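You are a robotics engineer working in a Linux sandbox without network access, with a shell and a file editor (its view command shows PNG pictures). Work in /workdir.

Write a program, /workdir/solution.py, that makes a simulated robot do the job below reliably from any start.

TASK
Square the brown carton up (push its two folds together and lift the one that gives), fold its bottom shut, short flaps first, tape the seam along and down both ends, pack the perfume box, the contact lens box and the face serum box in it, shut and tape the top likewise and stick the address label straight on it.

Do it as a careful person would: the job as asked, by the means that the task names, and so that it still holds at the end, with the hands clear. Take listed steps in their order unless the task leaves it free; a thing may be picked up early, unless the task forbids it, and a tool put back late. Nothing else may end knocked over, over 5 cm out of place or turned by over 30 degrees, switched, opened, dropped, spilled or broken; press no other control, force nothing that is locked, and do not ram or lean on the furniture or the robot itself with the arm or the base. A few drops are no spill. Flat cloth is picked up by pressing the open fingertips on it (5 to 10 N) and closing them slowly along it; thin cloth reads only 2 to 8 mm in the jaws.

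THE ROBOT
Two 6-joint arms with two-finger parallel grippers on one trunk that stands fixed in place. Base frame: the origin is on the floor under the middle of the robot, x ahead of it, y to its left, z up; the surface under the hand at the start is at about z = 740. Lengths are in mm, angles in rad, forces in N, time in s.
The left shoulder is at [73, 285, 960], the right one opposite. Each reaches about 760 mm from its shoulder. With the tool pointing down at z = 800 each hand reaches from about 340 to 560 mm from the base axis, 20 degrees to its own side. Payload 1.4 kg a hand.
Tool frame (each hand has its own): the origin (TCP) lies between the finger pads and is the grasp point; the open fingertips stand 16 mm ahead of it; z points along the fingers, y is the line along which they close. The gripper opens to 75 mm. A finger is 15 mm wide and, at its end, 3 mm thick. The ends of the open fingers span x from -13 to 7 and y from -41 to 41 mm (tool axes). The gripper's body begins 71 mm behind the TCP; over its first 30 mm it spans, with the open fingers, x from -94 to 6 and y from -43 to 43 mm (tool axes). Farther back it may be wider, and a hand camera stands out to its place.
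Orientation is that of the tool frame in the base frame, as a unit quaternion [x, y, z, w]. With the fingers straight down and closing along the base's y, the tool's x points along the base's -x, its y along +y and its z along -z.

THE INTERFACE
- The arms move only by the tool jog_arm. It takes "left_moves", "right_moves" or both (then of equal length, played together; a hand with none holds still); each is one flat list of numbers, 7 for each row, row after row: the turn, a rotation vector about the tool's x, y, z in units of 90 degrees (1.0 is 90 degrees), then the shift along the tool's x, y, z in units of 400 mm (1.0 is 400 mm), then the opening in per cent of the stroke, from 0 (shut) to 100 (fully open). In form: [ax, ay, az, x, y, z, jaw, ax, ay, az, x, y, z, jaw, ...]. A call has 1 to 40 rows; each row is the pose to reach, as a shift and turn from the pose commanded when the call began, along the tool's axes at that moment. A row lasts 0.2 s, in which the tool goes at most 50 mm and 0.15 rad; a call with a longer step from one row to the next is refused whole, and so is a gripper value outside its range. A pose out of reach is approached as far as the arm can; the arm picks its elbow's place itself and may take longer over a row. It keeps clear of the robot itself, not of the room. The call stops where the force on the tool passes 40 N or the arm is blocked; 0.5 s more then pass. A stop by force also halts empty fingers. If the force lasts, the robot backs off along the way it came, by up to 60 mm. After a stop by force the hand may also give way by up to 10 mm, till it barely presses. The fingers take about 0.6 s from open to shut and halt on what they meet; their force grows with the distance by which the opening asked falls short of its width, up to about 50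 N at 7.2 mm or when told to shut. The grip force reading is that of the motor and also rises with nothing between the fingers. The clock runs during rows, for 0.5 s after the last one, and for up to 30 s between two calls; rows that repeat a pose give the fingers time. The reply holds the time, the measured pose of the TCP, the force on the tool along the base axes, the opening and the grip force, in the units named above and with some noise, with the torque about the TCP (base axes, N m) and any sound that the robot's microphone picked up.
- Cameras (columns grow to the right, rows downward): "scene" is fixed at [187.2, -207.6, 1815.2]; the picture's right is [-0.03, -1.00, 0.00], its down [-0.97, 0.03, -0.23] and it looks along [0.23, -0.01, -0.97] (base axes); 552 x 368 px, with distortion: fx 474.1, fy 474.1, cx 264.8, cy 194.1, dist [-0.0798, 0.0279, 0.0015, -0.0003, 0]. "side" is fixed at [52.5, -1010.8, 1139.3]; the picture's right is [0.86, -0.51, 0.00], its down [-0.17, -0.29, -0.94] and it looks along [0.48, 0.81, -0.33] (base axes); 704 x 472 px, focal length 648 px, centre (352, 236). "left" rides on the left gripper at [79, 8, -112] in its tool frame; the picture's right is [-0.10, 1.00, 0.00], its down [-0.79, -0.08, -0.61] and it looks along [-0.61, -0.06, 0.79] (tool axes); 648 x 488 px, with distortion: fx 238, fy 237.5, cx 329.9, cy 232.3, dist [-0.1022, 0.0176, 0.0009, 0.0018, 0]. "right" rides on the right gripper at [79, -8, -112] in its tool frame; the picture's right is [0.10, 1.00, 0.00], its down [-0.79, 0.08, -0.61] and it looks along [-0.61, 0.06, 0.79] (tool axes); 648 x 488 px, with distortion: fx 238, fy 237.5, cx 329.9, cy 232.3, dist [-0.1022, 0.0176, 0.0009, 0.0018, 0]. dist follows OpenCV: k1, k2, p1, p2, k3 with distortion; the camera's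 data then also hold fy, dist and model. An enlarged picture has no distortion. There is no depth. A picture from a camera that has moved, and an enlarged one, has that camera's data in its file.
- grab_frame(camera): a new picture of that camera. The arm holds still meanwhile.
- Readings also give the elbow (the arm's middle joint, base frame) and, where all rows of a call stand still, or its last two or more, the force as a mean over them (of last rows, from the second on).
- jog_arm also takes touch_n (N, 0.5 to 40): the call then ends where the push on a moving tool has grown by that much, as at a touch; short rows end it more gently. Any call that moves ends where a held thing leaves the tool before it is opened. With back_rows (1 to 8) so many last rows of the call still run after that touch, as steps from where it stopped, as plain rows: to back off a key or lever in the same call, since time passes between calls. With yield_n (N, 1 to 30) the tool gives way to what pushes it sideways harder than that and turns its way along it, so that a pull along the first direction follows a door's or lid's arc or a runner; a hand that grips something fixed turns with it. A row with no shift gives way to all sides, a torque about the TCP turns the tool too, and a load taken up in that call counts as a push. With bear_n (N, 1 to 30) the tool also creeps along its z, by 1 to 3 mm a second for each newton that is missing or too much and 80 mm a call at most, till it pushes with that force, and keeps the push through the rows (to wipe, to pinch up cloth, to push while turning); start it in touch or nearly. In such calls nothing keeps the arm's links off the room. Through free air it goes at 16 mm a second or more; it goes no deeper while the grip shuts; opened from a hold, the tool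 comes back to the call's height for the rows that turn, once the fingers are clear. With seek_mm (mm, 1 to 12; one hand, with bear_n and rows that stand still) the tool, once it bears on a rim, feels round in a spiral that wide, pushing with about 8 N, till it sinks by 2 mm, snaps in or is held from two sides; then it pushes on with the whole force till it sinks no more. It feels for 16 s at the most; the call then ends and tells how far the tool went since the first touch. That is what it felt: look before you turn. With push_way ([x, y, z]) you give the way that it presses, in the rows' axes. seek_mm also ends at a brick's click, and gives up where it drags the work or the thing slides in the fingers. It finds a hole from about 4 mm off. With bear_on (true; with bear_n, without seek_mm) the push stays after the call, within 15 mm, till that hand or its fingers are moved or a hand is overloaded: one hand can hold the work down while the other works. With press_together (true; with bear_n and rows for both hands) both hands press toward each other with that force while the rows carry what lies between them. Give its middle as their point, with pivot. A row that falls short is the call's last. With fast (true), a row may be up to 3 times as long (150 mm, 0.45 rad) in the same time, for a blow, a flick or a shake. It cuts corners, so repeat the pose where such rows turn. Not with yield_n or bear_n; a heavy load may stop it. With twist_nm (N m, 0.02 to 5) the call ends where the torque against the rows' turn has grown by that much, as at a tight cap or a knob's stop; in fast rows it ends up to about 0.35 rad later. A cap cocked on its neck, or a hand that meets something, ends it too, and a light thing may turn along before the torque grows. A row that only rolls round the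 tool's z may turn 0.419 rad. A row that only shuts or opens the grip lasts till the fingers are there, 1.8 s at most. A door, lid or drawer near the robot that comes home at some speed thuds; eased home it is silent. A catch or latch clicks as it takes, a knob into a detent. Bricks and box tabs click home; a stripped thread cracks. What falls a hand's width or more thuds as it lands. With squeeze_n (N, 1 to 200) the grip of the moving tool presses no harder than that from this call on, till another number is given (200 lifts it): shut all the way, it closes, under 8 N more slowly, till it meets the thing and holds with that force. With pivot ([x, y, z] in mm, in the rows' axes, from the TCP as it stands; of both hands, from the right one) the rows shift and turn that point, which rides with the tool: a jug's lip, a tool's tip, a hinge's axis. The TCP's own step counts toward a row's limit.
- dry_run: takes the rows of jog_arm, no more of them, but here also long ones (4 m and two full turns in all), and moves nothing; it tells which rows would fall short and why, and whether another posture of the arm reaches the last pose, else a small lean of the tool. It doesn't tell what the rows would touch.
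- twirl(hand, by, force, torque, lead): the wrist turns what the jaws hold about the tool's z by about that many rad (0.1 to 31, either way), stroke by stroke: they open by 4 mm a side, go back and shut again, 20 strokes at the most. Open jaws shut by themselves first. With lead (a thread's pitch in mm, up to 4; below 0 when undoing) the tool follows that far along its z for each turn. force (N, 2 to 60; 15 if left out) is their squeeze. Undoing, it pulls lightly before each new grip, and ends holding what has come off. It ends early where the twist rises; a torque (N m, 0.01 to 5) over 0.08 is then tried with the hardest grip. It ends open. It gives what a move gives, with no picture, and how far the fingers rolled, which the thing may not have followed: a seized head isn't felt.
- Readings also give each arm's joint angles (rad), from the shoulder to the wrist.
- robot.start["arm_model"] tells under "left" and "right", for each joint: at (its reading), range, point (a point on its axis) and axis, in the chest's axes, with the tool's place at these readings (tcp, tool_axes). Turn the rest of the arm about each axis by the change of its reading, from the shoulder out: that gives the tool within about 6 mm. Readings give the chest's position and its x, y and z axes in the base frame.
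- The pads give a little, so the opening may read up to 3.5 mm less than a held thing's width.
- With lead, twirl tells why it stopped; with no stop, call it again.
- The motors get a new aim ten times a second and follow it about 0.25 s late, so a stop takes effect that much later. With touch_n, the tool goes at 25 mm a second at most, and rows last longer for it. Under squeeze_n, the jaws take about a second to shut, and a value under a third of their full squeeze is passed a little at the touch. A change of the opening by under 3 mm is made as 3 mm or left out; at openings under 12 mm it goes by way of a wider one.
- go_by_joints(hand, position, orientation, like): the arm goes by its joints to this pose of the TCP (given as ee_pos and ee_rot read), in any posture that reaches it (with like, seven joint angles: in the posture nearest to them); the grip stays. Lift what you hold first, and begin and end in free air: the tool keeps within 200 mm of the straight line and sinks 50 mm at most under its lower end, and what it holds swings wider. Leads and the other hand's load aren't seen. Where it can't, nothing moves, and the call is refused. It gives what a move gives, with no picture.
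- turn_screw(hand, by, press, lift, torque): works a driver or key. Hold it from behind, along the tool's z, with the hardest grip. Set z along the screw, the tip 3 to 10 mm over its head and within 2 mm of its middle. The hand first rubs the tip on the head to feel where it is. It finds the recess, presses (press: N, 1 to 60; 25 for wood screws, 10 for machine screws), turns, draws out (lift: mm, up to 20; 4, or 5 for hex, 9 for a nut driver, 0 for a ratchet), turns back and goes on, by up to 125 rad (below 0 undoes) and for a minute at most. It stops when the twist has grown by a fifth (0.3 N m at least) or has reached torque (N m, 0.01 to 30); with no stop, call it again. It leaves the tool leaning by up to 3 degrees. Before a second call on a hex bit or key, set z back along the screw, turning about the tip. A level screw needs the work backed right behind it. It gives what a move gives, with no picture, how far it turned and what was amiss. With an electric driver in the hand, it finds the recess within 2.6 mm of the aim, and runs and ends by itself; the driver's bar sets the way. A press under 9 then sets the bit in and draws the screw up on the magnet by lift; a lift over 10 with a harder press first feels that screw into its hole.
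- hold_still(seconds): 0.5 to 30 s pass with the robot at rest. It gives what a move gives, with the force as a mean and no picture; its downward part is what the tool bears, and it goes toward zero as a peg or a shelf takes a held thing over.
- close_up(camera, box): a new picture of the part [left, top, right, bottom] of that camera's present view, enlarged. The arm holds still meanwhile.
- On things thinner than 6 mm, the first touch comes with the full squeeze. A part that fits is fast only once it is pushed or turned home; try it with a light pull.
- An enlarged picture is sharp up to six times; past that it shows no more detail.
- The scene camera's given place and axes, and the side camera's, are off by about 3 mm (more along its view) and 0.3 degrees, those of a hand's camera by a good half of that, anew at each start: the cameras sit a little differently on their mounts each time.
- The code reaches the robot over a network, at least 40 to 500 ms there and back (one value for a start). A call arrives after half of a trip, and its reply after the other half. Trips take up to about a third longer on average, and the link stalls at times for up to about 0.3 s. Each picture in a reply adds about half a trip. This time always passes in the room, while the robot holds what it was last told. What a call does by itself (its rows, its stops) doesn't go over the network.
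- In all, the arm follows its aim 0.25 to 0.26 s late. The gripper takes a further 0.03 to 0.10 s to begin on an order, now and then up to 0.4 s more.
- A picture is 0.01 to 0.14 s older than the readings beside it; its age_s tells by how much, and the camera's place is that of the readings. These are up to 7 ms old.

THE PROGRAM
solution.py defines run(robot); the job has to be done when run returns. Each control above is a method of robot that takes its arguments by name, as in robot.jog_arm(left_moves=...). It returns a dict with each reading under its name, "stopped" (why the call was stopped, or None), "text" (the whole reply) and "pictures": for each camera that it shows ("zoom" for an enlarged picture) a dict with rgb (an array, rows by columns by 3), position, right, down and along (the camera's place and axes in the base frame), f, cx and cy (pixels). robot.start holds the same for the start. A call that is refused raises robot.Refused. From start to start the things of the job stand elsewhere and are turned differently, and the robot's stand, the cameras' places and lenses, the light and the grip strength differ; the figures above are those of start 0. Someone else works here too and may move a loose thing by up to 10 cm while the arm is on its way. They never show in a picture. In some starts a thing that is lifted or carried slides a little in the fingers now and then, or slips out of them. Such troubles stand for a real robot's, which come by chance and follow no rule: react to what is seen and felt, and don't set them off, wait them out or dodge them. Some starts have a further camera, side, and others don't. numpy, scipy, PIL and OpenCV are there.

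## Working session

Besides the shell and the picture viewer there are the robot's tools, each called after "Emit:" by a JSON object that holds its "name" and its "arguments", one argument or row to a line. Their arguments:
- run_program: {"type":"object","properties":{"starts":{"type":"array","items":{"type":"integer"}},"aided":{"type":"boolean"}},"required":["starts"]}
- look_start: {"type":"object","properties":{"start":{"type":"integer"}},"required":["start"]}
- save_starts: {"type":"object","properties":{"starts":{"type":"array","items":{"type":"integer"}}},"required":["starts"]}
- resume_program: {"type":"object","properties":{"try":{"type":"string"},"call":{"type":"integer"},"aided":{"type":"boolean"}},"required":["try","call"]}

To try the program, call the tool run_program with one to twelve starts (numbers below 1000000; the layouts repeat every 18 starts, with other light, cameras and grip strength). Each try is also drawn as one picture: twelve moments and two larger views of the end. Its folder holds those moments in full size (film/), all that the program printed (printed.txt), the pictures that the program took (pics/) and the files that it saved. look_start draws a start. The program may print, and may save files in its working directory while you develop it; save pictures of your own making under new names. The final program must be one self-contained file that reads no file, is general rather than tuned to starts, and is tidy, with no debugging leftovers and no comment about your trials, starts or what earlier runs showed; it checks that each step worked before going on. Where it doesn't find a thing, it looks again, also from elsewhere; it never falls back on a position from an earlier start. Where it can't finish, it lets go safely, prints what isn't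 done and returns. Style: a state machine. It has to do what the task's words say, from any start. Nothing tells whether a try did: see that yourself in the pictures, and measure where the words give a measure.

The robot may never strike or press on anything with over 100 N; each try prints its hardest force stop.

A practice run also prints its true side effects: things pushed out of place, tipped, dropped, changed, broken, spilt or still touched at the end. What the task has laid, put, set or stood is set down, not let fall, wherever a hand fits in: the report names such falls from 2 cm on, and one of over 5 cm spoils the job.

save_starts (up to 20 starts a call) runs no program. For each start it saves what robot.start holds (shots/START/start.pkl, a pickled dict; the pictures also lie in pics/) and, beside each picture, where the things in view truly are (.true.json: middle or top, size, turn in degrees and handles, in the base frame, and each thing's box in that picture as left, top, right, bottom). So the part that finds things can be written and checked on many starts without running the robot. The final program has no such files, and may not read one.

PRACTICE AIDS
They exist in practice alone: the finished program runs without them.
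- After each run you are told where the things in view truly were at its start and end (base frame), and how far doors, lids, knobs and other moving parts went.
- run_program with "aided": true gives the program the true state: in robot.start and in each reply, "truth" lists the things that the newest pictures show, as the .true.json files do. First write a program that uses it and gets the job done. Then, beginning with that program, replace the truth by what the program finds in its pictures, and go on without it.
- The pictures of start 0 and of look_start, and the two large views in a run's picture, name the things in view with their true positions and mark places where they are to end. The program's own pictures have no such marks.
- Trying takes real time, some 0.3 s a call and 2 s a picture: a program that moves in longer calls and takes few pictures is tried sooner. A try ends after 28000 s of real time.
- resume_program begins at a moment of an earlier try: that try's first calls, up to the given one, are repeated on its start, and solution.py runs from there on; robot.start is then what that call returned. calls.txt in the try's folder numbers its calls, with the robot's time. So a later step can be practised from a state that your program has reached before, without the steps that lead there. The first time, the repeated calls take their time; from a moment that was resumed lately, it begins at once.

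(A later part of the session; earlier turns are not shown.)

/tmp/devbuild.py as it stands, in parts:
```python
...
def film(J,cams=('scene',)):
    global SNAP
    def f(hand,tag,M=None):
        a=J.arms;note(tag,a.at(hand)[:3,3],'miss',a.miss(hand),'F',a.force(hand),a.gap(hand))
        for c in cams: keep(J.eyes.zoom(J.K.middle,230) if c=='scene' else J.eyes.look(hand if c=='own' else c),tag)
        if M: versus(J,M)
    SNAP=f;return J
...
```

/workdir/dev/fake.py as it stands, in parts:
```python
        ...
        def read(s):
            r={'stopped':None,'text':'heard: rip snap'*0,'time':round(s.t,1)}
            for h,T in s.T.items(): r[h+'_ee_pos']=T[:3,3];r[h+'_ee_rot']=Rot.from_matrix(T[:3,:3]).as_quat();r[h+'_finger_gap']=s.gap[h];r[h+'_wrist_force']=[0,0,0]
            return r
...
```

```bash
cd /workdir && cat dev/gun.py
```

```text
# ---------------------------------------------------------------- the tape gun

# The gun's frame: origin on the table under its middle as it lies on its side, x toward its nose, z along the roll's axis.
ROLL, ROLLER, BLADE, GUN_WEIGHT = vec(36, 7, 54), vec(142, -52, 28), vec(131, -27, 28), (vec(30, 0, 26), 5.5)
HANDLE, HANDLE_GAP, CORE, ROLL_RIM = (vec(-92, -20, 29), vec(63, 10.5, 13.5)), (15, 30), 36.2, 54.6
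GUN_BALLS = np.array([(36 + 30 * np.cos(a), 7 + 30 * np.sin(a), z, 24) for a in np.arange(8) * np.pi / 4 for z in (20, 38)]
                     + [(x, -20, 29, 15) for x in (-140, -115, -90, -65, -40)] + [(100, -22, z, 14) for z in (12, 42)]
                     + [(142, -52, z, 12) for z in (12, 28, 44)] + [(122, -36, z, 12) for z in (12, 44)], float)
TAPING_GRIP = pose(frame(vec(np.sin(17 * DEG), 0, -np.cos(17 * DEG)), X), (-52, -20, 24))
# Grips for moving it, as (way the camera faces, lean, place along the handle), and ways in which it may slide between the pads.
SHOVING_GRIPS = ((-1, 25, -58), (1, 17, -52), (-1, 35, -58), (-1, 15, -66), (1, 5, -60), (-1, 45, -58), (1, 28, -52), (-1, 53, -58),
                 (1, -10, -100), (1, -28, -100), (-1, -10, -125), (-1, -28, -125))
SLIDES = (0, 0), (0, 14), (0, 28), (-16, 0), (16, 0), (0, -14)


def guess_gun(view):
    red, amber = view.mask(RED), view.mask(AMBER)
    parts = [(red, disc(36, 7, 34), 0.4), (red, oblong(-145, -40, -28, -12), 0.4), (amber, disc(36, 7, 54), 0.4)]
    G, value = Plan(view, TABLE + 45, 3.0, (200, -900), (850, -150)).match(parts, np.arange(-180, 180, 5) * DEG)
    return G if value > 0.6 else None


def fit_gun(view, G, reaches=(14, 7, 4)):
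    """The pose of the gun that lies on the table, and the share of its edges that were found.

    In a hand's picture its height is fitted too, since a stretched arm hangs lower than it reads.
    """
    def moved(x):
        return shifted(slid(G, x), x[3:].sum() * Z)

    edges = joined_edges(ring_edges(ROLL, CORE), box_edges(*HANDLE, apply(inv(G), view.T[:3, 3])))
    size = (1, 1, 0.01) if view.mount is None else (1, 1, 0.01, 1)
    x, share, _ = fit_edges(view, edges, view.tint(RED), lambda x: inv(moved(x)) @ view.T, size, reaches, 0.08)
    return moved(x), share * (abs(moved(x)[2, 3] - TABLE) < 11)


def fit_grip(view, grip, lifted):
    """The tool's pose in the frame of the gun that it holds, and the share of the roll's edges that were found.

    On the table the gun lies level; once lifted it may turn and slide between the pads.
    """
    free = (np.eye(6) * vec(0, 0.01, 0, 1, 1, 1))[[1, 3, 4, 5] if lifted else [3, 4, 5]]
    core = ring_edges(ROLL, CORE)
    for edges, reaches in ((core, (30, 16, 8)), (joined_edges(core, ring_edges(ROLL, ROLL_RIM)), (8, 4, 3))):
        x, share, _ = fit_edges(view, edges, view.tint(RED), lambda x: nudged(grip, x @ free) @ view.mount,
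                                np.ones(len(free)), reaches, 0.1)
        grip = nudged(grip, x @ free)
    return grip, share


def gun_box(G):
    return G @ pose(np.eye(3), (0, 0, 29)), vec(155, 64, 29)


def holding_gun(arms, G, grip):
    """The aim at which the right hand holds the gun at G."""
    return arms.exerting(RIGHT, G @ grip, (apply(inv(grip), GUN_WEIGHT[0]), GUN_WEIGHT[1] * Z))


def check_grip(arms, eyes, grip):
    """How the gun sits in the hand now."""
    if not HANDLE_GAP[0] < arms.gap(RIGHT) < HANDLE_GAP[1]:
        arms.load[RIGHT] = None
        raise Trouble("the tape gun has left the hand")
    view, top = eyes.look(RIGHT), 0.2
    for start in [shifted(grip, vec(x, 0, z)) for x, z in SLIDES]:
        seen, share = fit_grip(view, start, True)
        if share > top and apart(seen, start)[1] < 20 * DEG:
            grip, top = seen, share
        if top > 0.42:
            break
    arms.load[RIGHT] = carried(grip, GUN_BALLS)
    return grip


def grasp_gun(arms, eyes, G, grip, boxes):
    """Shuts the fingers on the handle. Returns where the gun lies and how it sits in the hand."""
    arms.grip(RIGHT, 55, squeeze_n=200)
    arms.travel(RIGHT, shifted(G @ grip, 70 * Z), boxes + [gun_box(G)], keep=15, guarded=False)
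    for heights in ((48, 36), (24, 12, 0)):
        view = eyes.look(RIGHT)
        seen, share = fit_gun(view, G, (24, 12, 6, 3))
        G = seen if share > 0.3 else G
        there = coloured(view, RED, G @ pose(np.eye(3), HANDLE[0]), HANDLE[1]) > 0.75
        note("gun", G[:3, 3], share, coloured(view, RED, G @ pose(np.eye(3), HANDLE[0]), HANDLE[1]))
        if not there or not arms.lower(RIGHT, [shifted(G @ grip, up * Z) for up in heights], 60):
            raise Trouble("the tape gun isn't where it was")
    arms.settle({RIGHT: G @ grip})
    arms.grip(RIGHT, 0)
    arms.rest()
    if not HANDLE_GAP[0] < arms.gap(RIGHT) < HANDLE_GAP[1]:
        raise Trouble("the fingers missed the tape gun's handle")
    return G, fit_grip(eyes.look(RIGHT), grip, False)[0]


def slid_in_hand(grip):
    far, turn = apart(grip, TAPING_GRIP)
    return far > 9 or turn > 10 * DEG


def take_gun(arms, eyes, G, boxes):
    """Lifts the gun for taping. Returns where it lay and how it sits in the hand."""
    G, grip = grasp_gun(arms, eyes, G, TAPING_GRIP, boxes)
    arms.load[RIGHT] = carried(grip, GUN_BALLS)
    for heights in ((0, 25), (90,)):
        arms.move(RIGHT, *[holding_gun(arms, shifted(G, up * Z), grip) for up in heights], speed=50)
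        grip = check_grip(arms, eyes, grip)
        if slid_in_hand(grip):
            break
    note("grip", difference(TAPING_GRIP, grip) / vec(DEG, DEG, DEG, 1, 1, 1))
    return G, grip


def gun_spare(arms, G, boxes):
    """The room that the right hand has in lifting the gun from there for taping."""
    steps = [(holding_gun(arms, shifted(G, up * Z), TAPING_GRIP), boxes, []) for up in (0, 90)]
    return score(arms, RIGHT, steps, 55, None, 20, -np.inf) - 4


def shove_posture(arms, G, goal, boxes):
    """A grip on the handle with which the gun can be moved from G to the goal; at(gun, height)."""

    def at(option, gun, up=0):
        (flip, lean, x), roll = option
        R = rot(X, roll * DEG) @ frame(vec(np.sin(lean * DEG), 0, -np.cos(lean * DEG)), flip * X)
        return shifted(gun, up * Z) @ pose(R, (x, -20, 27))

    options = [(grip, roll) for roll in (0, 12, -12, 24, -24, 34, -34) for grip in SHOVING_GRIPS]
    return choose(arms, RIGHT, at, options, lambda at: [(at(gun, up), boxes, []) for gun in (G, goal) for up in (0, 70)], 55, 8)


def shove_gun(arms, eyes, G, goal, boxes):
    """Moves the gun a short way, just clear of the table. Returns where it lay."""
    at = need(shove_posture(arms, G, goal, boxes), "move the tape gun")
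    with trying(arms, RIGHT, at):
        G, grip = grasp_gun(arms, eyes, G, at(np.eye(4)), boxes)
        goal = shifted(goal, (G[2, 3] - goal[2, 3]) * Z)
        arms.move(RIGHT, *[holding_gun(arms, shifted(blend(G, goal, s), 4 * Z), grip) for s in (0, 0.5, 1)], speed=40, spin=0.3)
        arms.move(RIGHT, goal @ grip, speed=20)
    arms.grip(RIGHT, 50)
    arms.back_off(RIGHT, Z)
    return G


def put_gun(arms, eyes, G, grip, boxes):
    """Lays the gun on its side at G, where it has lain before."""
    boxes = [box for box in boxes if clearance(carried(inv(G), GUN_BALLS), [box]) > TIGHT]
    arms.travel(RIGHT, holding_gun(arms, shifted(G, 45 * Z), grip), boxes, keep=15, guarded=False, low=True)
    grip = check_grip(arms, eyes, grip)
    arms.move(RIGHT, holding_gun(arms, shifted(G, 3 * Z), grip), speed=50)
    arms.move(RIGHT, G @ grip, speed=20)
    arms.grip(RIGHT, 50)
    arms.load[RIGHT] = None
    arms.back_off(RIGHT, Z)
```

```bash
cd /workdir && grep -n "" runs/115_start9024/log.txt | sed -n '/tape n=/,+16p' | head -24 | cut -c1-170; grep -B14 "TEXT\[287" runs/115_start9024/log.txt | cut -c1-170; python3 - <<'E'
import cv2,numpy as np
d='runs/115_start9024/'
ims=[cv2.resize(cv2.imread(d+f),(660,440)) for f in('v009_trouble.png','v010_trouble.png','v023_end.png','v024_end.png')]
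cv2.imwrite('/tmp/b.png',np.vstack([np.hstack(ims[:2]),np.hstack(ims[2:])]))
E
grep -n "    def tape" -A52 dev/job.py; grep -n "def see_gun" -A24 dev/job.py
```

```text
90:tape n=308 t=716 cpu=85
91:  . place 365 -140 S yaw 38 skew 88 [42 87 44 87] 5
92:  . seen 367 -141 S yaw 39 skew 88 [42 87 44 87] 0.89
93:!! tape no room to move the tape gun ['ready_gun', 'shove', 'shove_gun', 'need'] 333
94:  . TROUBLE tape no room to move the tape gun
95:  . seen 367 -141 S yaw 39 skew 88 [42 87 44 87] 0.89
96:  . on end? contact lens box 0.64 0.31
97:  . on end? perfume box 0.66 0.28
98:tape n=353 t=828 cpu=99
99:!! tape no room to move the tape gun ['ready_gun', 'shove', 'shove_gun', 'need'] 362
100:  . TROUBLE tape no room to move the tape gun
101:  . seen 367 -141 S yaw 39 skew 88 [43 87 43 87] 0.89
102:  . on end? contact lens box 0.65 0.28
103:  . on end? perfume box 0.68 0.3
104:tape n=380 t=898 cpu=109
105:!! tape no room to move the tape gun ['ready_gun', 'shove', 'shove_gun', 'need'] 389
106:  . TROUBLE tape no room to move the tape gun
110:tape n=407 t=968 cpu=119
111:!! tape no room to move the tape gun ['ready_gun', 'shove', 'shove_gun', 'need'] 416
112:  . TROUBLE tape no room to move the tape gun
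113:  . seen 367 -141 S yaw 39 skew 88 [42 87 44 87] 0.9
114:  . on end? contact lens box 0.63 0.29
115:  . on end? perfume box 0.68 0.28
116:tape n=434 t=1039 cpu=130
  . long 48 [-2.5 -1.4  3. ] [-0.4 -0.5  1.2]
  . long 60 [-1.9 -1.4  2.5] [0.2 0.3 0.1]
  . long 70 [-0.9 -1.3  3.4] [0.9 0.1 1. ]
  . long 78.0 [ 0.7 -0.4  3.1] [ 1.4  1.  -0.2]
  . long 78.0 [1.5 0.1 3.3] [0.8 0.5 0.2]
  . seen 395 -139 S yaw -1 skew 88 [42 87 45 87] 0.93
fold_longs n=235 t=551 cpu=63
  . place 365 -140 S yaw 38 skew 88 [42 87 45 87] 5
  . seen 367 -143 S yaw 40 skew 89 [42 87 44 87] 0.89
  . seen 368 -142 S yaw 39 skew 88 [42 87 44 87] 0.89
  . gun [ 432.8 -569.4  740.4] 0.82 1.0
  . gun [ 431.3 -571.6  741. ] 0.59 1.0
  . grip [ 0.   0.1  0.   1.3  0.2 -0. ]
  .thud
   TEXT[287] stopped in row 27 (right hand): the held thing left the tool; the commanded pose is now the measured one
459:    def tape(self):
460-        arms, end = self.arms, self.K.upper
461-        self.attempt(f"tape the {END_NAMES[end]}", 9)
462-        self.K.flaps[end][::2] = np.minimum(self.K.flaps[end][::2], (GABLE + 10) * DEG)
463-        self.bring(TAPING_PLACES, lambda N: taping_spare(arms, N, self.around("gun")))
464-        self.see_gun()
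465-        self.ready_gun()
466-        self.grip = TAPING_GRIP
467-        self.G, self.grip = take_gun(arms, self.eyes, self.G, self.everything("gun"))
468-        self.gun_taken, self.gun_home = self.G, self.G if self.gun_home is None else self.gun_home
469-        if slid_in_hand(self.grip):
470-            raise Trouble("the tape gun has slid in the fingers")
471-        self.K.skew = np.pi / 2
472-        taper = Taper(arms, self.eyes, self.K, self.grip, self.around("gun"))
473-        try:
474-            taper.lay()
475-        finally:
476-            self.grip = taper.grip
477-        self.counts["strips", end] += 1
478-        return self.check_tape
479-
480-    def return_gun(self):
481-        put_gun(self.arms, self.eyes, self.G, self.grip, self.everything("gun"))
482-        self.grip = None
483-
484-    def see_tail(self, hand):
485-        """The share of tape on the end wall at that hand's side, in a list that is empty if the wall can't be seen."""
486-        for _ in range(2):
487-            with suppress(Trouble):
488-                return [tail_taped(self.eyes, self.K, hand, self.everything())]
489-            self.park()
490-        print(f"I couldn't get a look at the tape on the {hand} end wall.")
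491-        return []
492-
493-    def check_tape(self):
494-        self.attempt("see the tape", 16)
495-        if self.grip is not None:
496-            self.return_gun()
497-        view = self.see().view
498-        K = self.K
499-        shares = [seam_taped(view, K), *[share for hand in HANDS for share in self.see_tail(hand)]]
500-        note("tape", *shares)
501-        if min(shares) < 0.7 and self.counts["strips", K.upper] < STRIPS:
502-            print(f"The tape on the {END_NAMES[K.upper]} isn't whole; I lay another strip.")
503-            return self.tape
504-        self.taped[K.upper] = min(shares) >= 0.7
505-        return self.turn_over if K.upper == BOTTOM else self.peel_label
506-
507-    def turn_over(self):
508-        """Lays the carton on a long wall, and stands it on its bottom by a lid flap."""
509-        arms, K, boxes = self.arms, self.K, self.around()
510-        if K.upper == LID and not K.lying:
511-            return self.pack
130:    def see_gun(self):
131-        view, G = self.find("tape gun", guess_gun)
132-        fitted, share = fit_gun(self.eyes.closer(view, apply(G, (0, 0, 30)), 160), G)
133-        self.G = fitted if share > 0.3 else G
134-
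135-    def see_label(self):
136-        view, L = self.find("address label", guess_label)
137-        fitted, share = fit_fed_label(self.eyes.closer(view, L[:3, 3], 90), L)
138-        self.L = fitted if share > 0.4 else L
139-
140-    def see_good(self, name):
141-        view, box = self.find(name, lambda view: guess_good(view, name))
142-        view = self.eyes.closer(view, box[0][:3, 3], 90)
143-        fitted, share = fit_good(view, name, box)
144-        if share < 0.8:
145-            standing, found = fit_on_end(view, name, box[0][:3, 3])
146-            note("on end?", name, share, found)
147-            if found > max(share + 0.2, 0.5):
148-                fitted, share = standing, found
149-        self.goods[name] = fitted if share > 0.4 else box
150-
151-    def see(self, skew=0, flaps=0):
152-        """Finds the opened carton again; its skew and its upper flaps may be off by about so many degrees."""
153-        def fit(M):
154-            return fit_carton(sight, M, (15, 15, 6, skew, *(flaps * (M.flaps[M.upper] < 80 * DEG) * (not M.lying))))
```

View /tmp/b.png

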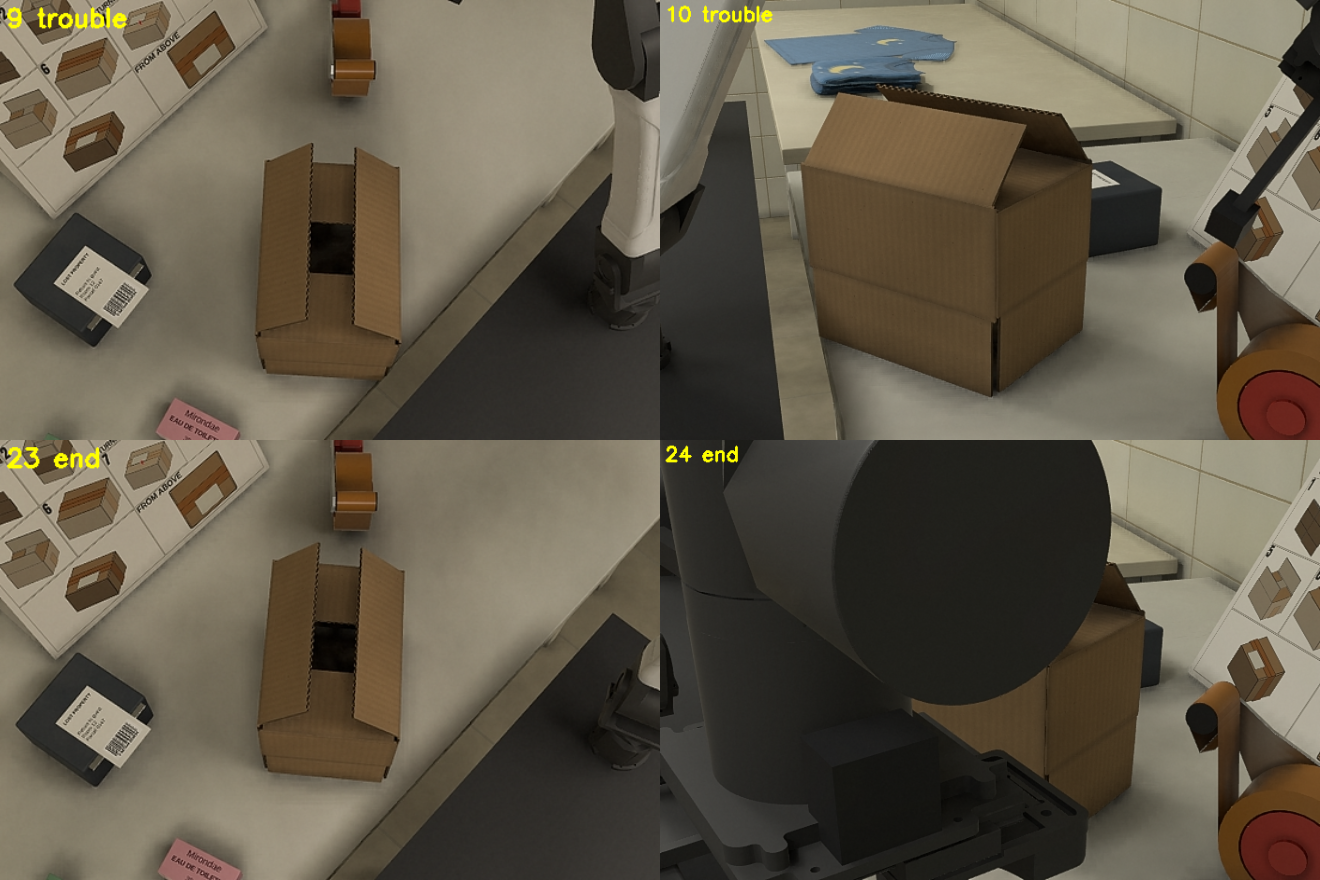

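```bash
cd /workdir && for d in runs/0[6-9]* runs/1*; do n=$(cat $d/printed.txt 2>/dev/null| grep -cE "tape.*(held thing left|has left the hand)"); [ "$n" != 0 ] && echo "$(basename $d) $n $(grep -E 'tape.*(held thing left|has left the hand)' $d/printed.txt | head -1 | cut -c1-42) | $(tail -1 $d/printed.txt | cut -c1-50)"; done; ls -d runs/0[6-9]* runs/1* | wc -l; python3 - <<'E'
import cv2,numpy as np,glob
fs=sorted(glob.glob('runs/115_start9024/pics/*.png'),key=lambda f:int(f.split('/')[-1].split('_')[0]))
print([f.split('/')[-1] for f in fs[-14:]])
sc=[f for f in fs if 'scene' in f][-1]
zs=[f for f in fs[-14:] if 'zoom' in f]
ims=[cv2.resize(cv2.imread(sc)[20:300,230:550],(500,440))]
for f in zs:
    i=cv2.imread(f);hsv=cv2.cvtColor(i,cv2.COLOR_BGR2HSV)
    if ((hsv[...,0]<5)&(hsv[...,1]>150)).mean()>0.01: ims.append(cv2.resize(i,(660,440)));break
cv2.imwrite('/tmp/b.png',np.hstack(ims))
E
sed -n 1,200p dev/tape.py
```

```text
085_start62 1 tape: stopped in row 24 (right hand): the  | tape: I didn't manage to tape the bottom
086_start69 1 check_tape: stopped in row 25 (right hand) | tape: I didn't manage to tape the top
089_start1020 1 check_tape: stopped in row 16 (right hand) | tape: I didn't manage to tape the bottom
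089_start69 1 check_tape: stopped in row 18 (right hand) | tape: I didn't manage to tape the top
095_start3010 1 tape: stopped in row 8 (right hand): the h | The tape on the top isn't whole; I lay another str
100_start5012 1 tape: stopped in row 11 (right hand): the  | The carton is packed, taped and labelled.
100_start5013 1 check_tape: stopped in row 39 (right hand) | The carton is packed, taped and labelled.
100_start5015 1 tape: stopped in row 6 (right hand): the h | The carton is packed, taped and labelled.
102_start7003 1 tape: stopped in row 7 (right hand): the h | pack: stopped in row 7 (left hand): the held thing
102_start7011 1 tape: stopped in row 6 (right hand): the h | tape: stopped in row 6 (right hand): the held thin
111_start9007 1 tape: stopped in row 1 (right hand): the h | The carton is packed, taped and labelled.
115_start9024 1 tape: stopped in row 27 (right hand): the  | tape: I didn't manage to tape the bottom
237
['563_left.png', '567_right.png', '571_zoom.png', '572_scene.png', '575_left.png', '579_right.png', '581_scene.png', '582_zoom.png', '583_scene.png', '584_zoom.png', '585_scene.png', '586_zoom.png', '589_zoom.png', '590_zoom.png']

# ---------------------------------------------------------------- taping

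PAST_END, START, TAIL, HEELED = HALF[0] + 12, 53.0, 46.0, 60.0


def gun_at(K, s, u, beta):
    """The gun with its roller s to the left of the carton's middle and u over its top, tilted by beta from hanging."""
    nose = -Z * np.cos(beta * DEG) - K.left * np.sin(beta * DEG)
    return placed(frame(-K.far, nose), K.middle + s * K.left + (HALF[1] + u) * Z, ROLLER)


def straddle_posture(arms, K, boxes):
    """The open left hand astride the seam; at(height)."""

    def at(lean, up):
        return placed(leaning(K.left, lean, K.left), K.middle + 60 * K.left + (WALL_HALF[0] + BOARD / 2 + up) * Z, (5, 0, 16))

    return choose(arms, LEFT, at, (35, 45, 25), lambda at: [(at(up), boxes, []) for up in (70, 0)], 75, 12)


def pin_posture(arms, K, grip, boxes):
    """The left fingertips on the far flap, out of the gun's way; at(height)."""
    sweep = np.vstack([arms.balls(RIGHT, gun_at(K, *stop) @ grip, 22) for stop in
                       ((0, 12, 0), (50, 12, 10), (100, 5, 30), (125, 10, 46), (120, -55, 50), (125, -55, 15))])

    def at(option, up):
        s, lean, way, spin = option
        away = K.left * np.cos(way * DEG) + K.far * np.sin(way * DEG)
        return placed(leaning(away, lean, away) @ rot(Z, spin * DEG), K.middle + s * K.left + 56 * K.far + (HALF[1] + up) * Z, (3, 0, 16))

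    options = choices((20, 0, 40), (45, 38), (45, 60, 75), (-45, -70, -90))
    return choose(arms, LEFT, at, options, lambda at: [(at(up), boxes, []) for up in (30, -12)], 0, 15, sweep)


def taping_spare(arms, K, boxes):
    """The least room that the hands have in taping a carton that stands there."""
    held, arms.load[RIGHT] = arms.load[RIGHT], carried(TAPING_GRIP, GUN_BALLS)
    stops = ((-160, -START, -30), (-PAST_END, -START, -30), (-PAST_END, 25, -15), (-60, 12, -6), (0, 12, 0), (45, 12, 10), (95, 12, 30),
             (PAST_END + 10, 15, 50), (PAST_END - 25, -TAIL, HEELED), (PAST_END, -TAIL, 26), (PAST_END + 28, 60, 15))
    steps = [(gun_at(K, *stop) @ TAPING_GRIP, boxes, []) for stop in stops]
    wrist = max(arms.solve(RIGHT, T)[0][4] for T, _, _ in steps) / DEG
    heeled = [(holding_gun(arms, gun_at(K, PAST_END + 2, -6, HEELED), TAPING_GRIP), [], [])]
    spare = [score(arms, RIGHT, steps, 22, None, 20, -np.inf) - 8, 2 * (163 - wrist)]
    if min(spare) > -10:
        spare.append(max(score(arms, RIGHT, heeled, 22, None, 20, -np.inf) - 6, 0))
        spare += [straddle_posture(arms, K, boxes).spare - 6, pin_posture(arms, K, TAPING_GRIP, boxes).spare - 10]
    arms.load[RIGHT] = held
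    return min(spare)


class Taper:
    """Lays one strip with the gun in the right hand, from the right end wall over the seam to the left one.

    A stop of the roller is (s, u, beta, along, up): its place as in gun_at, and its push in newtons.
    The soft arm pushes as hard as meant only where it is aimed right, so the aim follows the faces as the roller feels them.
    """

    def __init__(self, arms, eyes, K, grip, boxes):
        self.arms, self.eyes, self.K, self.grip, self.boxes = arms, eyes, K, grip, boxes
        self.axes = np.column_stack([K.far, K.left, Z])
        self.aside = self.top = 0.0
        self.walls = {end: SIDE[end] * PAST_END for end in (LEFT, RIGHT)}

    def aim(self, s, u, beta, along=0, up=0):
        pushes = (GUN_WEIGHT[0], GUN_WEIGHT[1] * Z), (ROLLER, along * self.K.left + up * Z)
        T = shifted(gun_at(self.K, s, u + self.top, beta), self.aside * self.K.far) @ self.grip
        return self.arms.exerting(RIGHT, T, *[(apply(inv(self.grip), p), force) for p, force in pushes])

    def roller(self):
        """Where the roller is: beyond the seam, to the left, above the top."""
        return (apply(self.arms.at(RIGHT) @ inv(self.grip), ROLLER) - self.K.middle) @ self.axes - (HALF[1] + self.top) * Z

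    def lead(self, *stop, speed=30):
        """Takes the roller to a stop and tells where it got to."""
        self.arms.move(RIGHT, self.aim(*stop), speed=speed)
        self.aside -= 0.4 * np.clip(self.roller()[0], -6, 6)
        self.grip = check_grip(self.arms, self.eyes, self.grip)
        note("roller", np.round(stop).astype(int), self.roller(), round(self.top), round(self.aside))
        return self.roller()

    def reach(self, s, u, beta, way, there):
        """Leads the roller on, against the tape's pull, till it is there."""
        for pull in (0.5, 2, 3.5, 5):
            if there(self.lead(s, u, beta, *np.multiply(way, pull))):
                return
        raise Trouble("the roller didn't get round the corner")

    def on_wall(self, end, u, beta, push, up):
        """Presses the roller on an end wall. Tells how far that was from where it was taken to be."""
        before, drawn = self.walls[end], SIDE[end] * PAST_END
        self.walls[end] = np.clip(self.lead(before, u, beta, -SIDE[end] * push, up)[1], drawn - 16, drawn + 10)
        return self.walls[end] - before

    def on_top(self, s, beta):
        """The same for the top."""
        before = self.top
        self.top = np.clip(before + self.lead(s, 12, beta, 0.7, -7)[2] - 12, -12, 10)
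        return self.top - before

    def meet(self, press, *stop):
        """Repeats the first press on a face till the aim is right."""
        for _ in range(3):
            aside = self.aside
            if abs(press(*stop)) < 2:
                return
            self.aside = aside

    def flatten(self):
        arms = self.arms
        at = need(straddle_posture(arms, self.K, self.boxes), "hold the flaps down")
        arms.grip(LEFT, STROKE, squeeze_n=200)
        arms.travel(LEFT, at(75), self.boxes + self.K.panels(), keep=10)
        for up, gap in ((40, 75), (28, 72), (18, 62), (9, 50), (3, 40), (0, 36)):
            arms.jaw[LEFT] = gap / STROKE * 100
            arms.press_through({LEFT: [at(up)]})
        arms.move(LEFT, arms.exerting(LEFT, arms.aim(LEFT), (TIP, -9 * Z)), speed=40)
        note("flat", arms.miss(LEFT, at(0)) @ self.axes, arms.felt(LEFT, TIP) @ self.axes)
        self.K.flaps[self.K.upper][:] = np.pi / 2
        return at

    def stick(self):
        """Presses the tape's end on the right wall and rolls up it; the tape is heard once it holds."""
        for push in (6, 8, 11):
            self.lead(-PAST_END - 22, -START, -30, speed=60)
            self.lead(-PAST_END - 10, -START, -30, speed=60)
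            self.arms.heard = ""
            self.meet(self.on_wall, RIGHT, -START, -30, push, 0)
            for stop in ((-40, -28, push, 1), (-24, -26, push, 1), (-10, -22, push - 1, 1.5)):
                self.on_wall(RIGHT, *stop)
            if "rip" in self.arms.heard:
                return
        raise Trouble("the tape didn't stick to the end wall")

    def pin(self, at):
        """Moves the left hand out of the seam's way, and holds the carton down with it."""
        arms = self.arms
        arms.grip(LEFT, 0)
        arms.travel(LEFT, at(30), self.boxes + self.K.panels(), keep=10, guarded=False)
        arms.move(LEFT, at(2), speed=50)
        before = arms.miss(LEFT, at(0))
        arms.move(LEFT, arms.exerting(LEFT, at(0), (TIP, -15 * Z)), speed=40)
        sway = (arms.miss(LEFT, at(0)) - before) @ self.K.far
        note("pin", before @ self.axes, arms.miss(LEFT, at(0)) @ self.axes, arms.felt(LEFT, TIP) @ self.axes)
        if abs(sway) > 6 and self.K.upper == BOTTOM:
            self.K.T = shifted(self.K.T, sway * self.K.far)

    def heel(self, s, u):
        """How far the gun can be tipped back there before the hand comes too near the trunk."""
        aims = ((beta, self.aim(s, u, beta, 0, -2)) for beta in (HEELED, 57, 54))
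        return next((beta for beta, T in aims if self.arms.own_room(RIGHT, T, self.arms.balls(RIGHT, T)) > 5), 52)

    def cut(self):
        """Tips the gun till its blade bites."""
        self.arms.heard = ""
        for beta in (48, 40, 32, 24):
            blade = gun_at(self.K, 0, 0, beta)[:3, :3] @ (BLADE - ROLLER) @ self.K.left
            self.lead(self.walls[LEFT] + max(0, -blade - 12), -TAIL, beta, -4.5, -1.5, speed=40)
            if "snap" in self.arms.heard:
                return

    def lay(self):
        arms = self.arms
        pin = need(pin_posture(arms, self.K, self.grip, self.boxes), "hold the carton down", -10)
        arms.travel(RIGHT, self.aim(-160, -START, -30), self.boxes + self.K.panels(), keep=20, low=True)
        astride = self.flatten()
        self.grip = check_grip(arms, self.eyes, self.grip)
        self.stick()
        wall = self.walls[RIGHT]
        self.reach(wall, 20, -15, (0, 1), lambda where: where[2] > 15)
        self.reach(wall + 20, 18, -12, (1, 0.3), lambda where: where[1] > wall + 14 and where[2] > 11)
        self.meet(self.on_top, wall + 22, -10)
        for s in np.linspace(wall + 38, 0, 5):
            self.on_top(s, s / 10)
        arms.move(LEFT, shifted(astride(45), 15 * self.K.left), speed=60)
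        self.pin(pin)
        for s, beta in ((24, 5), (48, 12), (72, 21)):
            self.on_top(s, beta)
        self.lead(92, 12, 30, 0.7, -7)
        self.lead(102, 13, 36, 0.7, 0)
        self.reach(PAST_END + 6, 13, 50, (1, 0), lambda where: where[1] > PAST_END + 2)
        self.reach(PAST_END + 6, -7, self.heel(PAST_END + 6, -7), (0.7, -1), lambda where: where[2] < -3)
        self.meet(self.on_wall, LEFT, -11, self.heel(PAST_END, -11), 6, -1)
        for u in (-28, -TAIL):
            self.on_wall(LEFT, u, self.heel(self.walls[LEFT], u), 6, -1.5)
        self.cut()
        self.lead(self.walls[LEFT] + 28, -TAIL, 26)
        arms.move(LEFT, pin(30), speed=50)
        with suppress(Trouble):
            arms.travel(LEFT, arms.park[LEFT], self.boxes + self.K.panels(), guarded=False)
        self.lead(self.walls[LEFT] + 28, 60, 15, speed=60)


def tape_share(view, T, x0, x1):
    """The share of a band along a face's middle that has the tape's colour, or a tinge or gloss that the board beside it lacks."""
    look = np.dstack([view.chroma, 0.6 * np.log(view.grey + 0.02)])
    sides = [np.median(view.sample(look, face(T, x0, x1, y, y + 14, 0)[None])[0], 0) for y in (-54, 40)]
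    unlike = np.min([np.linalg.norm(look - side, axis=2) for side in sides], 0) > 0.08
    return shows(view, view.mask(TAPE) | unlike & (view.grey > 0.25), face(T, x0, x1, -17, 17, 0))[0]
```

View /tmp/b.png

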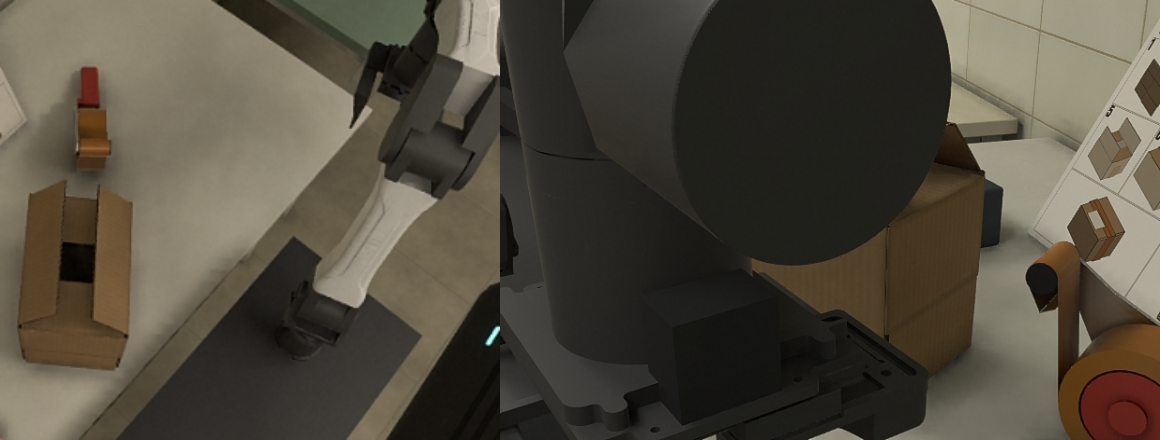

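```bash
cd /workdir && python3 - <<'E'
import cv2,numpy as np,glob
ims=[]
for d in ('085_start62','086_start69','089_start1020','089_start69'):
    fs=sorted(glob.glob(f'runs/{d}/pics/*scene.png'),key=lambda f:int(f.split('/')[-1].split('_')[0]))
    ims.append(cv2.resize(cv2.imread(fs[-1])[30:330,200:552],(400,340)))
    print(d,open(f'runs/{d}/printed.txt').read()[-330:].replace('\n',' | '))
cv2.imwrite('/tmp/b.png',np.hstack(ims))
E
cat dev/cam.py | sed -n 1,400p | grep -nE "^def |^class |    def |\"\"\"" | cut -c1-170; grep -n "^class Plan" -A48 dev/*.py | cut -d- -f3- 
```

```text
10:class View:
11:    """A picture with its camera."""
13:    def __init__(self, data, T=None, white=None):
27:    def table_white(self):
28:        """The colour of the table top: the commonest bright, nearly grey one."""
38:    def mask(self, colour, darkest=0.12):
41:    def project(self, points, T=None):
53:    def rays(self, pixels):
59:    def on_level(self, pixels, z):
63:    def inside(self, px, margin=0):
66:    def at(self, image, px):
70:    def sample(self, image, points):
73:    def tint(self, colour):
74:        """How much of a colour each pixel has; grey and black give none."""
79:def grid(origin, du, dv, nu, nv):
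80:    """Points of a plane as rows and columns."""
84:class Plan:
85:    """The table seen from above at some height, made from one picture."""
87:    def __init__(self, view, z, step=2.0, low=(120, -850), high=(800, 520)):
93:    def of(self, image):
96:    def match(self, parts, yaws):
97:        """The best place for a pattern of parts: (mask, corners in the pattern's frame, weight).
100:        """
116:def oblong(x0, x1, y0, y1):
120:def disc(x, y, radius):
125:def edge_points(corners, step=5.0):
126:    """Points along a line of corners, with the line's direction at each."""
136:def find_edges(view, T, image, points, along, outward, reach, least):
137:    """Where the image falls off most, across each edge point and within reach (pixels) of it."""
153:def own_hand(view, gap):
154:    """The pixels of a hand's picture that its own fingers and body cover."""
166:def nudged(T, x):
170:def fit_edges(view, edges, image, place, size, reaches, least=0.2):
171:    """Fits a thing's edges to a picture. place(x) gives the camera's pose in the thing's frame.
174:    """
184:        def misses(y):
192:def slid(C, x):
193:    """C moved over the table by x, y and turned about its own origin."""
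197:def box_edges(middle, half, eye, step=4.0):
198:    """Points on the outline of a box as seen from the eye, with the directions along the outline and outward."""
209:def ring_edges(middle, radius):
215:def joined_edges(*parts):
dev/cam.py:84:class Plan:
    """The table seen from above at some height, made from one picture."""

    def __init__(self, view, z, step=2.0, low=(120, -850), high=(800, 520)):
        self.view, self.step, self.origin = view, step, vec(low[0], low[1], z)
        points = grid(self.origin, step * X, step * Y, int((high[0] - low[0]) / step), int((high[1] - low[1]) / step))
        self.px = view.project(points)
        self.seen = view.inside(self.px, 1)

    def of(self, image):
        return self.view.at(image.astype(np.float32), self.px)

    def match(self, parts, yaws):
        """The best place for a pattern of parts: (mask, corners in the pattern's frame, weight).

        Returns the pattern's pose on the table and the weighted shares of the parts that their masks cover.
        """
        images = [self.of(mask) for mask, _, _ in parts]
        reach = int(max(np.abs(corners).max() for _, corners, _ in parts) * 1.42 / self.step) + 1
        top, found = -np.inf, None
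        for yaw in yaws:
            R, total = rot(Z, yaw + 1e-9), 0
            for image, (_, corners, weight) in zip(images, parts):
                kernel = np.zeros((2 * reach + 1,) * 2, np.float32)
                cv2.fillPoly(kernel, [((corners @ R[:2, :2].T / self.step + reach) * 16).astype(np.int32)], 1, shift=4)
                total = total + cv2.filter2D(image, -1, kernel * (weight / kernel.sum()), borderType=cv2.BORDER_CONSTANT)
            row, column = np.unravel_index(total.argmax(), total.shape)
            if total[row, column] > top:
                top, found = total[row, column], pose(R, (*self.origin[:2] + self.step * vec(column, row), TABLE))
        return found, top


def oblong(x0, x1, y0, y1):
    return np.array([(x0, y0), (x1, y0), (x1, y1), (x0, y1)], float)


def disc(x, y, radius):
    turn = np.linspace(0, 2 * np.pi, 32, endpoint=False)
    return np.column_stack([x + radius * np.cos(turn), y + radius * np.sin(turn)])


def edge_points(corners, step=5.0):
    """Points along a line of corners, with the line's direction at each."""
    points, along = [], []
    for a, b in zip(corners[:-1], corners[1:]):
        a, b = np.array(a, float), np.array(b, float)
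        n = max(1, int(np.linalg.norm(b - a) / step))
        points.append(a + ((np.arange(n) + 0.5) / n)[:, None] * (b - a))
        along.append(np.tile(unit(b - a), (n, 1)))Traceback (most recent call last):
  File "<stdin>", line 5, in <module>
IndexError: list index out of range
```

View /tmp/b.png

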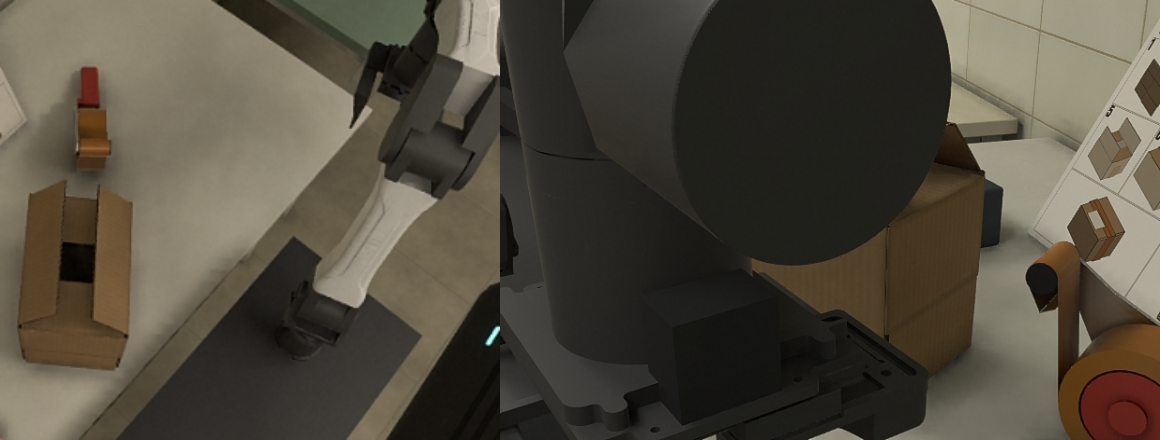

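```bash
cd /workdir && df -h . | tail -1; ls runs/089_start1020 | tr '\n' ' ' | cut -c1-300; ls runs/089_start1020/film 2>/dev/null| tr '\n' ' '; python3 - <<'E'
import cv2,numpy as np,glob,os
ims=[]
for d in ('085_start62','086_start69','089_start1020','089_start69'):
    f=f'runs/{d}/film.png'
    if os.path.exists(f):
        i=cv2.imread(f);h,w=i.shape[:2];ims.append(cv2.resize(i[int(h*.58):,:],(760,300)))
print(len(ims))
if ims: cv2.imwrite('/tmp/b.png',np.vstack([np.hstack(ims[:2]),np.hstack(ims[2:])]))
E
sed -n 10,78p dev/cam.py; sed -n 136,220p dev/cam.py
```

```text
/dev/vda        252G   18G   64G  22% /
calls.txt film.png log.txt printed.txt see005.pkl see006.pkl see007.pkl see008.pkl see009.pkl see010.pkl see011.pkl see012.pkl see013.pkl see014.pkl see017.pkl see018.pkl see019.pkl see020.pkl solution.py v001_trouble.png v002_trouble.png v003_trouble.png v004_trouble.png v005_see.png v006_see.png v
4
class View:
    """A picture with its camera."""

    def __init__(self, data, T=None, white=None):
        self.rgb = np.ascontiguousarray(data["rgb"])
        self.f = vec(data["f"], data.get("fy", data["f"]))
        self.c = vec(data["cx"], data["cy"]) - 0.5
        self.dist = np.zeros(5) if data.get("dist") is None else np.array(data["dist"], float)
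        self.T = pose(frame(data["along"], np.array(data["right"])), data["position"]) if T is None else T
        self.size = self.rgb.shape[1::-1]
        self.white = self.table_white() if white is None else white
        self.level = cv2.GaussianBlur(self.rgb.astype(np.float32), (0, 0), 0.8) / self.white.astype(np.float32)
        logs = np.log(self.level + 0.02)
        self.chroma = logs[..., :2] - logs[..., 1:]
        self.grey = self.level.mean(2)
        self.hidden = self.mount = None

    def table_white(self):
        """The colour of the table top: the commonest bright, nearly grey one."""
        px = self.project(grid(vec(200, -750, TABLE), 8 * X, 8 * Y, 70, 150).reshape(-1, 3))
        px = px[self.inside(px)].round().astype(int)
        rgb = cv2.blur(self.rgb, (3, 3)).astype(float) + 1
        c = rgb[px[:, 1], px[:, 0]] if len(px) > 500 else rgb[::4, ::4].reshape(-1, 3)
        c = c[c[:, 1] > 0.7 * np.percentile(c[:, 1], 90)]
        chroma = np.log(c[:, :2] / c[:, 1:])
        grey = (np.abs(chroma - (0.02, 0.1)) < (0.13, 0.19)).all(1)
        return np.median(c[grey] if grey.sum() > 30 else c, 0)

    def mask(self, colour, darkest=0.12):
        return (np.linalg.norm(self.chroma - np.float32(colour[:2]), axis=2) < colour[2]) & (self.grey > darkest)

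    def project(self, points, T=None):
        T = self.T if T is None else T
        p = (np.asarray(points, float) - T[:3, 3]) @ T[:3, :3]
        depth = np.maximum(p[..., 2], 1.0)
        x, y = np.clip(p[..., 0] / depth, -4, 4), np.clip(p[..., 1] / depth, -4, 4)
        k1, k2, p1, p2, k3 = self.dist
        r2 = x * x + y * y
        k = 1 + r2 * (k1 + r2 * (k2 + r2 * k3))
        u = x * k + 2 * p1 * x * y + p2 * (r2 + 2 * x * x)
        v = y * k + p1 * (r2 + 2 * y * y) + 2 * p2 * x * y
        return np.stack([u, v], -1) * self.f + self.c

    def rays(self, pixels):
        K = np.array([[self.f[0], 0, self.c[0]], [0, self.f[1], self.c[1]], [0, 0, 1]])
        px = np.asarray(pixels, float).reshape(-1, 1, 2)
        xy = cv2.undistortPointsIter(px, K, self.dist, None, None, (cv2.TERM_CRITERIA_COUNT, 30, 0))[:, 0]
        return np.column_stack([xy, np.ones(len(xy))]) @ self.T[:3, :3].T

    def on_level(self, pixels, z):
        d = self.rays(pixels)
        return self.T[:3, 3] + d * ((z - self.T[2, 3]) / d[:, 2])[:, None]

    def inside(self, px, margin=0):
        return np.all((px >= margin) & (px <= np.array(self.size) - 1 - margin), -1)

    def at(self, image, px):
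        px = px.astype(np.float32)
        return cv2.remap(image, px[..., 0], px[..., 1], cv2.INTER_LINEAR)

    def sample(self, image, points):
        return self.at(image, self.project(points))

    def tint(self, colour):
        """How much of a colour each pixel has; grey and black give none."""
        way = vec(colour[0], colour[1]) / (colour[0] ** 2 + colour[1] ** 2)
        return ((self.chroma @ way) * self.grey).astype(np.float32)


def find_edges(view, T, image, points, along, outward, reach, least):
    """Where the image falls off most, across each edge point and within reach (pixels) of it."""
    px = view.project(points, T)
    tangent = view.project(points + along, T) - px
    tangent /= np.linalg.norm(tangent, axis=1)[:, None] + 1e-9
    normal = tangent[:, ::-1] * (1, -1)
    normal *= np.sign(((view.project(points + outward, T) - px) * normal).sum(1))[:, None]
    steps = np.arange(-reach - 1.5, reach + 1.51, 0.25)
    across = px[:, None] + steps[None, :, None] * normal[:, None]
    line = view.at(image, across)
    fall = line[:, :-12] - line[:, 12:]
    fall[~(view.inside(across[:, :-12], 1) & view.inside(across[:, 12:], 1))] = 0
    best = (fall * (1 - 0.3 * np.abs(steps[6:-6]) / reach)).argmax(1)
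    found = px + normal * steps[best + 6][:, None]
    return found, normal, fall[np.arange(len(best)), best] > least


def own_hand(view, gap):
    """The pixels of a hand's picture that its own fingers and body cover."""
    mask = np.zeros(view.size[::-1], np.uint8)
    for sign in (1, -1):
        finger = np.array([(7, -1, 18), (7, 5, 18), (-11, -1, 18), (-11, 5, 18), (7, -1, -62), (7, 30, -62),
                           (-60, -1, -40), (-60, 20, -62)], float)
        finger[:, 1] = sign * (finger[:, 1] + gap / 2)
        cv2.fillConvexPoly(mask, cv2.convexHull(view.project(finger, view.mount).astype(np.int32)), 1)
    palm = np.array([(x, y, z) for x in (8, -95) for y in (-66, 66) for z in (-56, -86)] + [(-15, 30, -200), (-15, -30, -200)])
    cv2.fillConvexPoly(mask, cv2.convexHull(view.project(palm, view.mount).astype(np.int32)), 1)
    return cv2.dilate(mask, np.ones((7, 7), np.uint8)) > 0


def nudged(T, x):
    return T @ pose(cv2.Rodrigues(np.asarray(x[:3], float))[0], x[3:6])


def fit_edges(view, edges, image, place, size, reaches, least=0.2):
    """Fits a thing's edges to a picture. place(x) gives the camera's pose in the thing's frame.

    Returns x, the share of the edge points that were found where they belong, and the fit's normal matrix.
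    """
    points, along, outward = edges
    x = np.zeros(len(size))
    for reach in reaches:
        found, normal, ok = find_edges(view, place(x), image, points, along, outward, reach, least)
        if view.hidden is not None:
            ok &= view.at(view.hidden.astype(np.uint8), found[None])[0] == 0
        if ok.sum() < 12:
            return x, 0.0, None

        def misses(y):
            return ((view.project(points[ok], place(y)) - found[ok]) * normal[ok]).sum(1)

        fit = least_squares(misses, x, loss="cauchy", f_scale=max(0.5, reach / 6), x_scale=size, max_nfev=15)
        x = fit.x
    return x, (np.abs(fit.fun) < 1.2).sum() / len(points), fit.jac.T @ fit.jac


def slid(C, x):
    """C moved over the table by x, y and turned about its own origin."""
    return pose(rot(Z, x[2]) @ C[:3, :3], C[:3, 3] + vec(x[0], x[1], 0))


def box_edges(middle, half, eye, step=4.0):
    """Points on the outline of a box as seen from the eye, with the directions along the outline and outward."""
    parts = []
    for axis, a, b in product(range(3), (-1, 1), (-1, 1)):
        along, u, v = np.roll(np.eye(3), -axis, 0) * vec(1, a, b)[:, None]
        shown = [(eye - middle) @ face > half @ np.abs(face) for face in (u, v)]
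        if shown[0] != shown[1]:
            points, ways = edge_points([middle + half * (u + v + end * along) for end in (-1, 1)], step)
            parts.append((points, ways, np.tile(v if shown[0] else u, (len(points), 1))))
    return joined_edges(*parts)


def ring_edges(middle, radius):
    outward = np.column_stack([disc(0, 0, 1), np.zeros(32)])
    outward = np.vstack([outward, outward @ rot(Z, np.pi / 32)])
    return middle + radius * outward, np.cross(outward, Z), outward


def joined_edges(*parts):
    return tuple(np.vstack(arrays) for arrays in zip(*parts))
```

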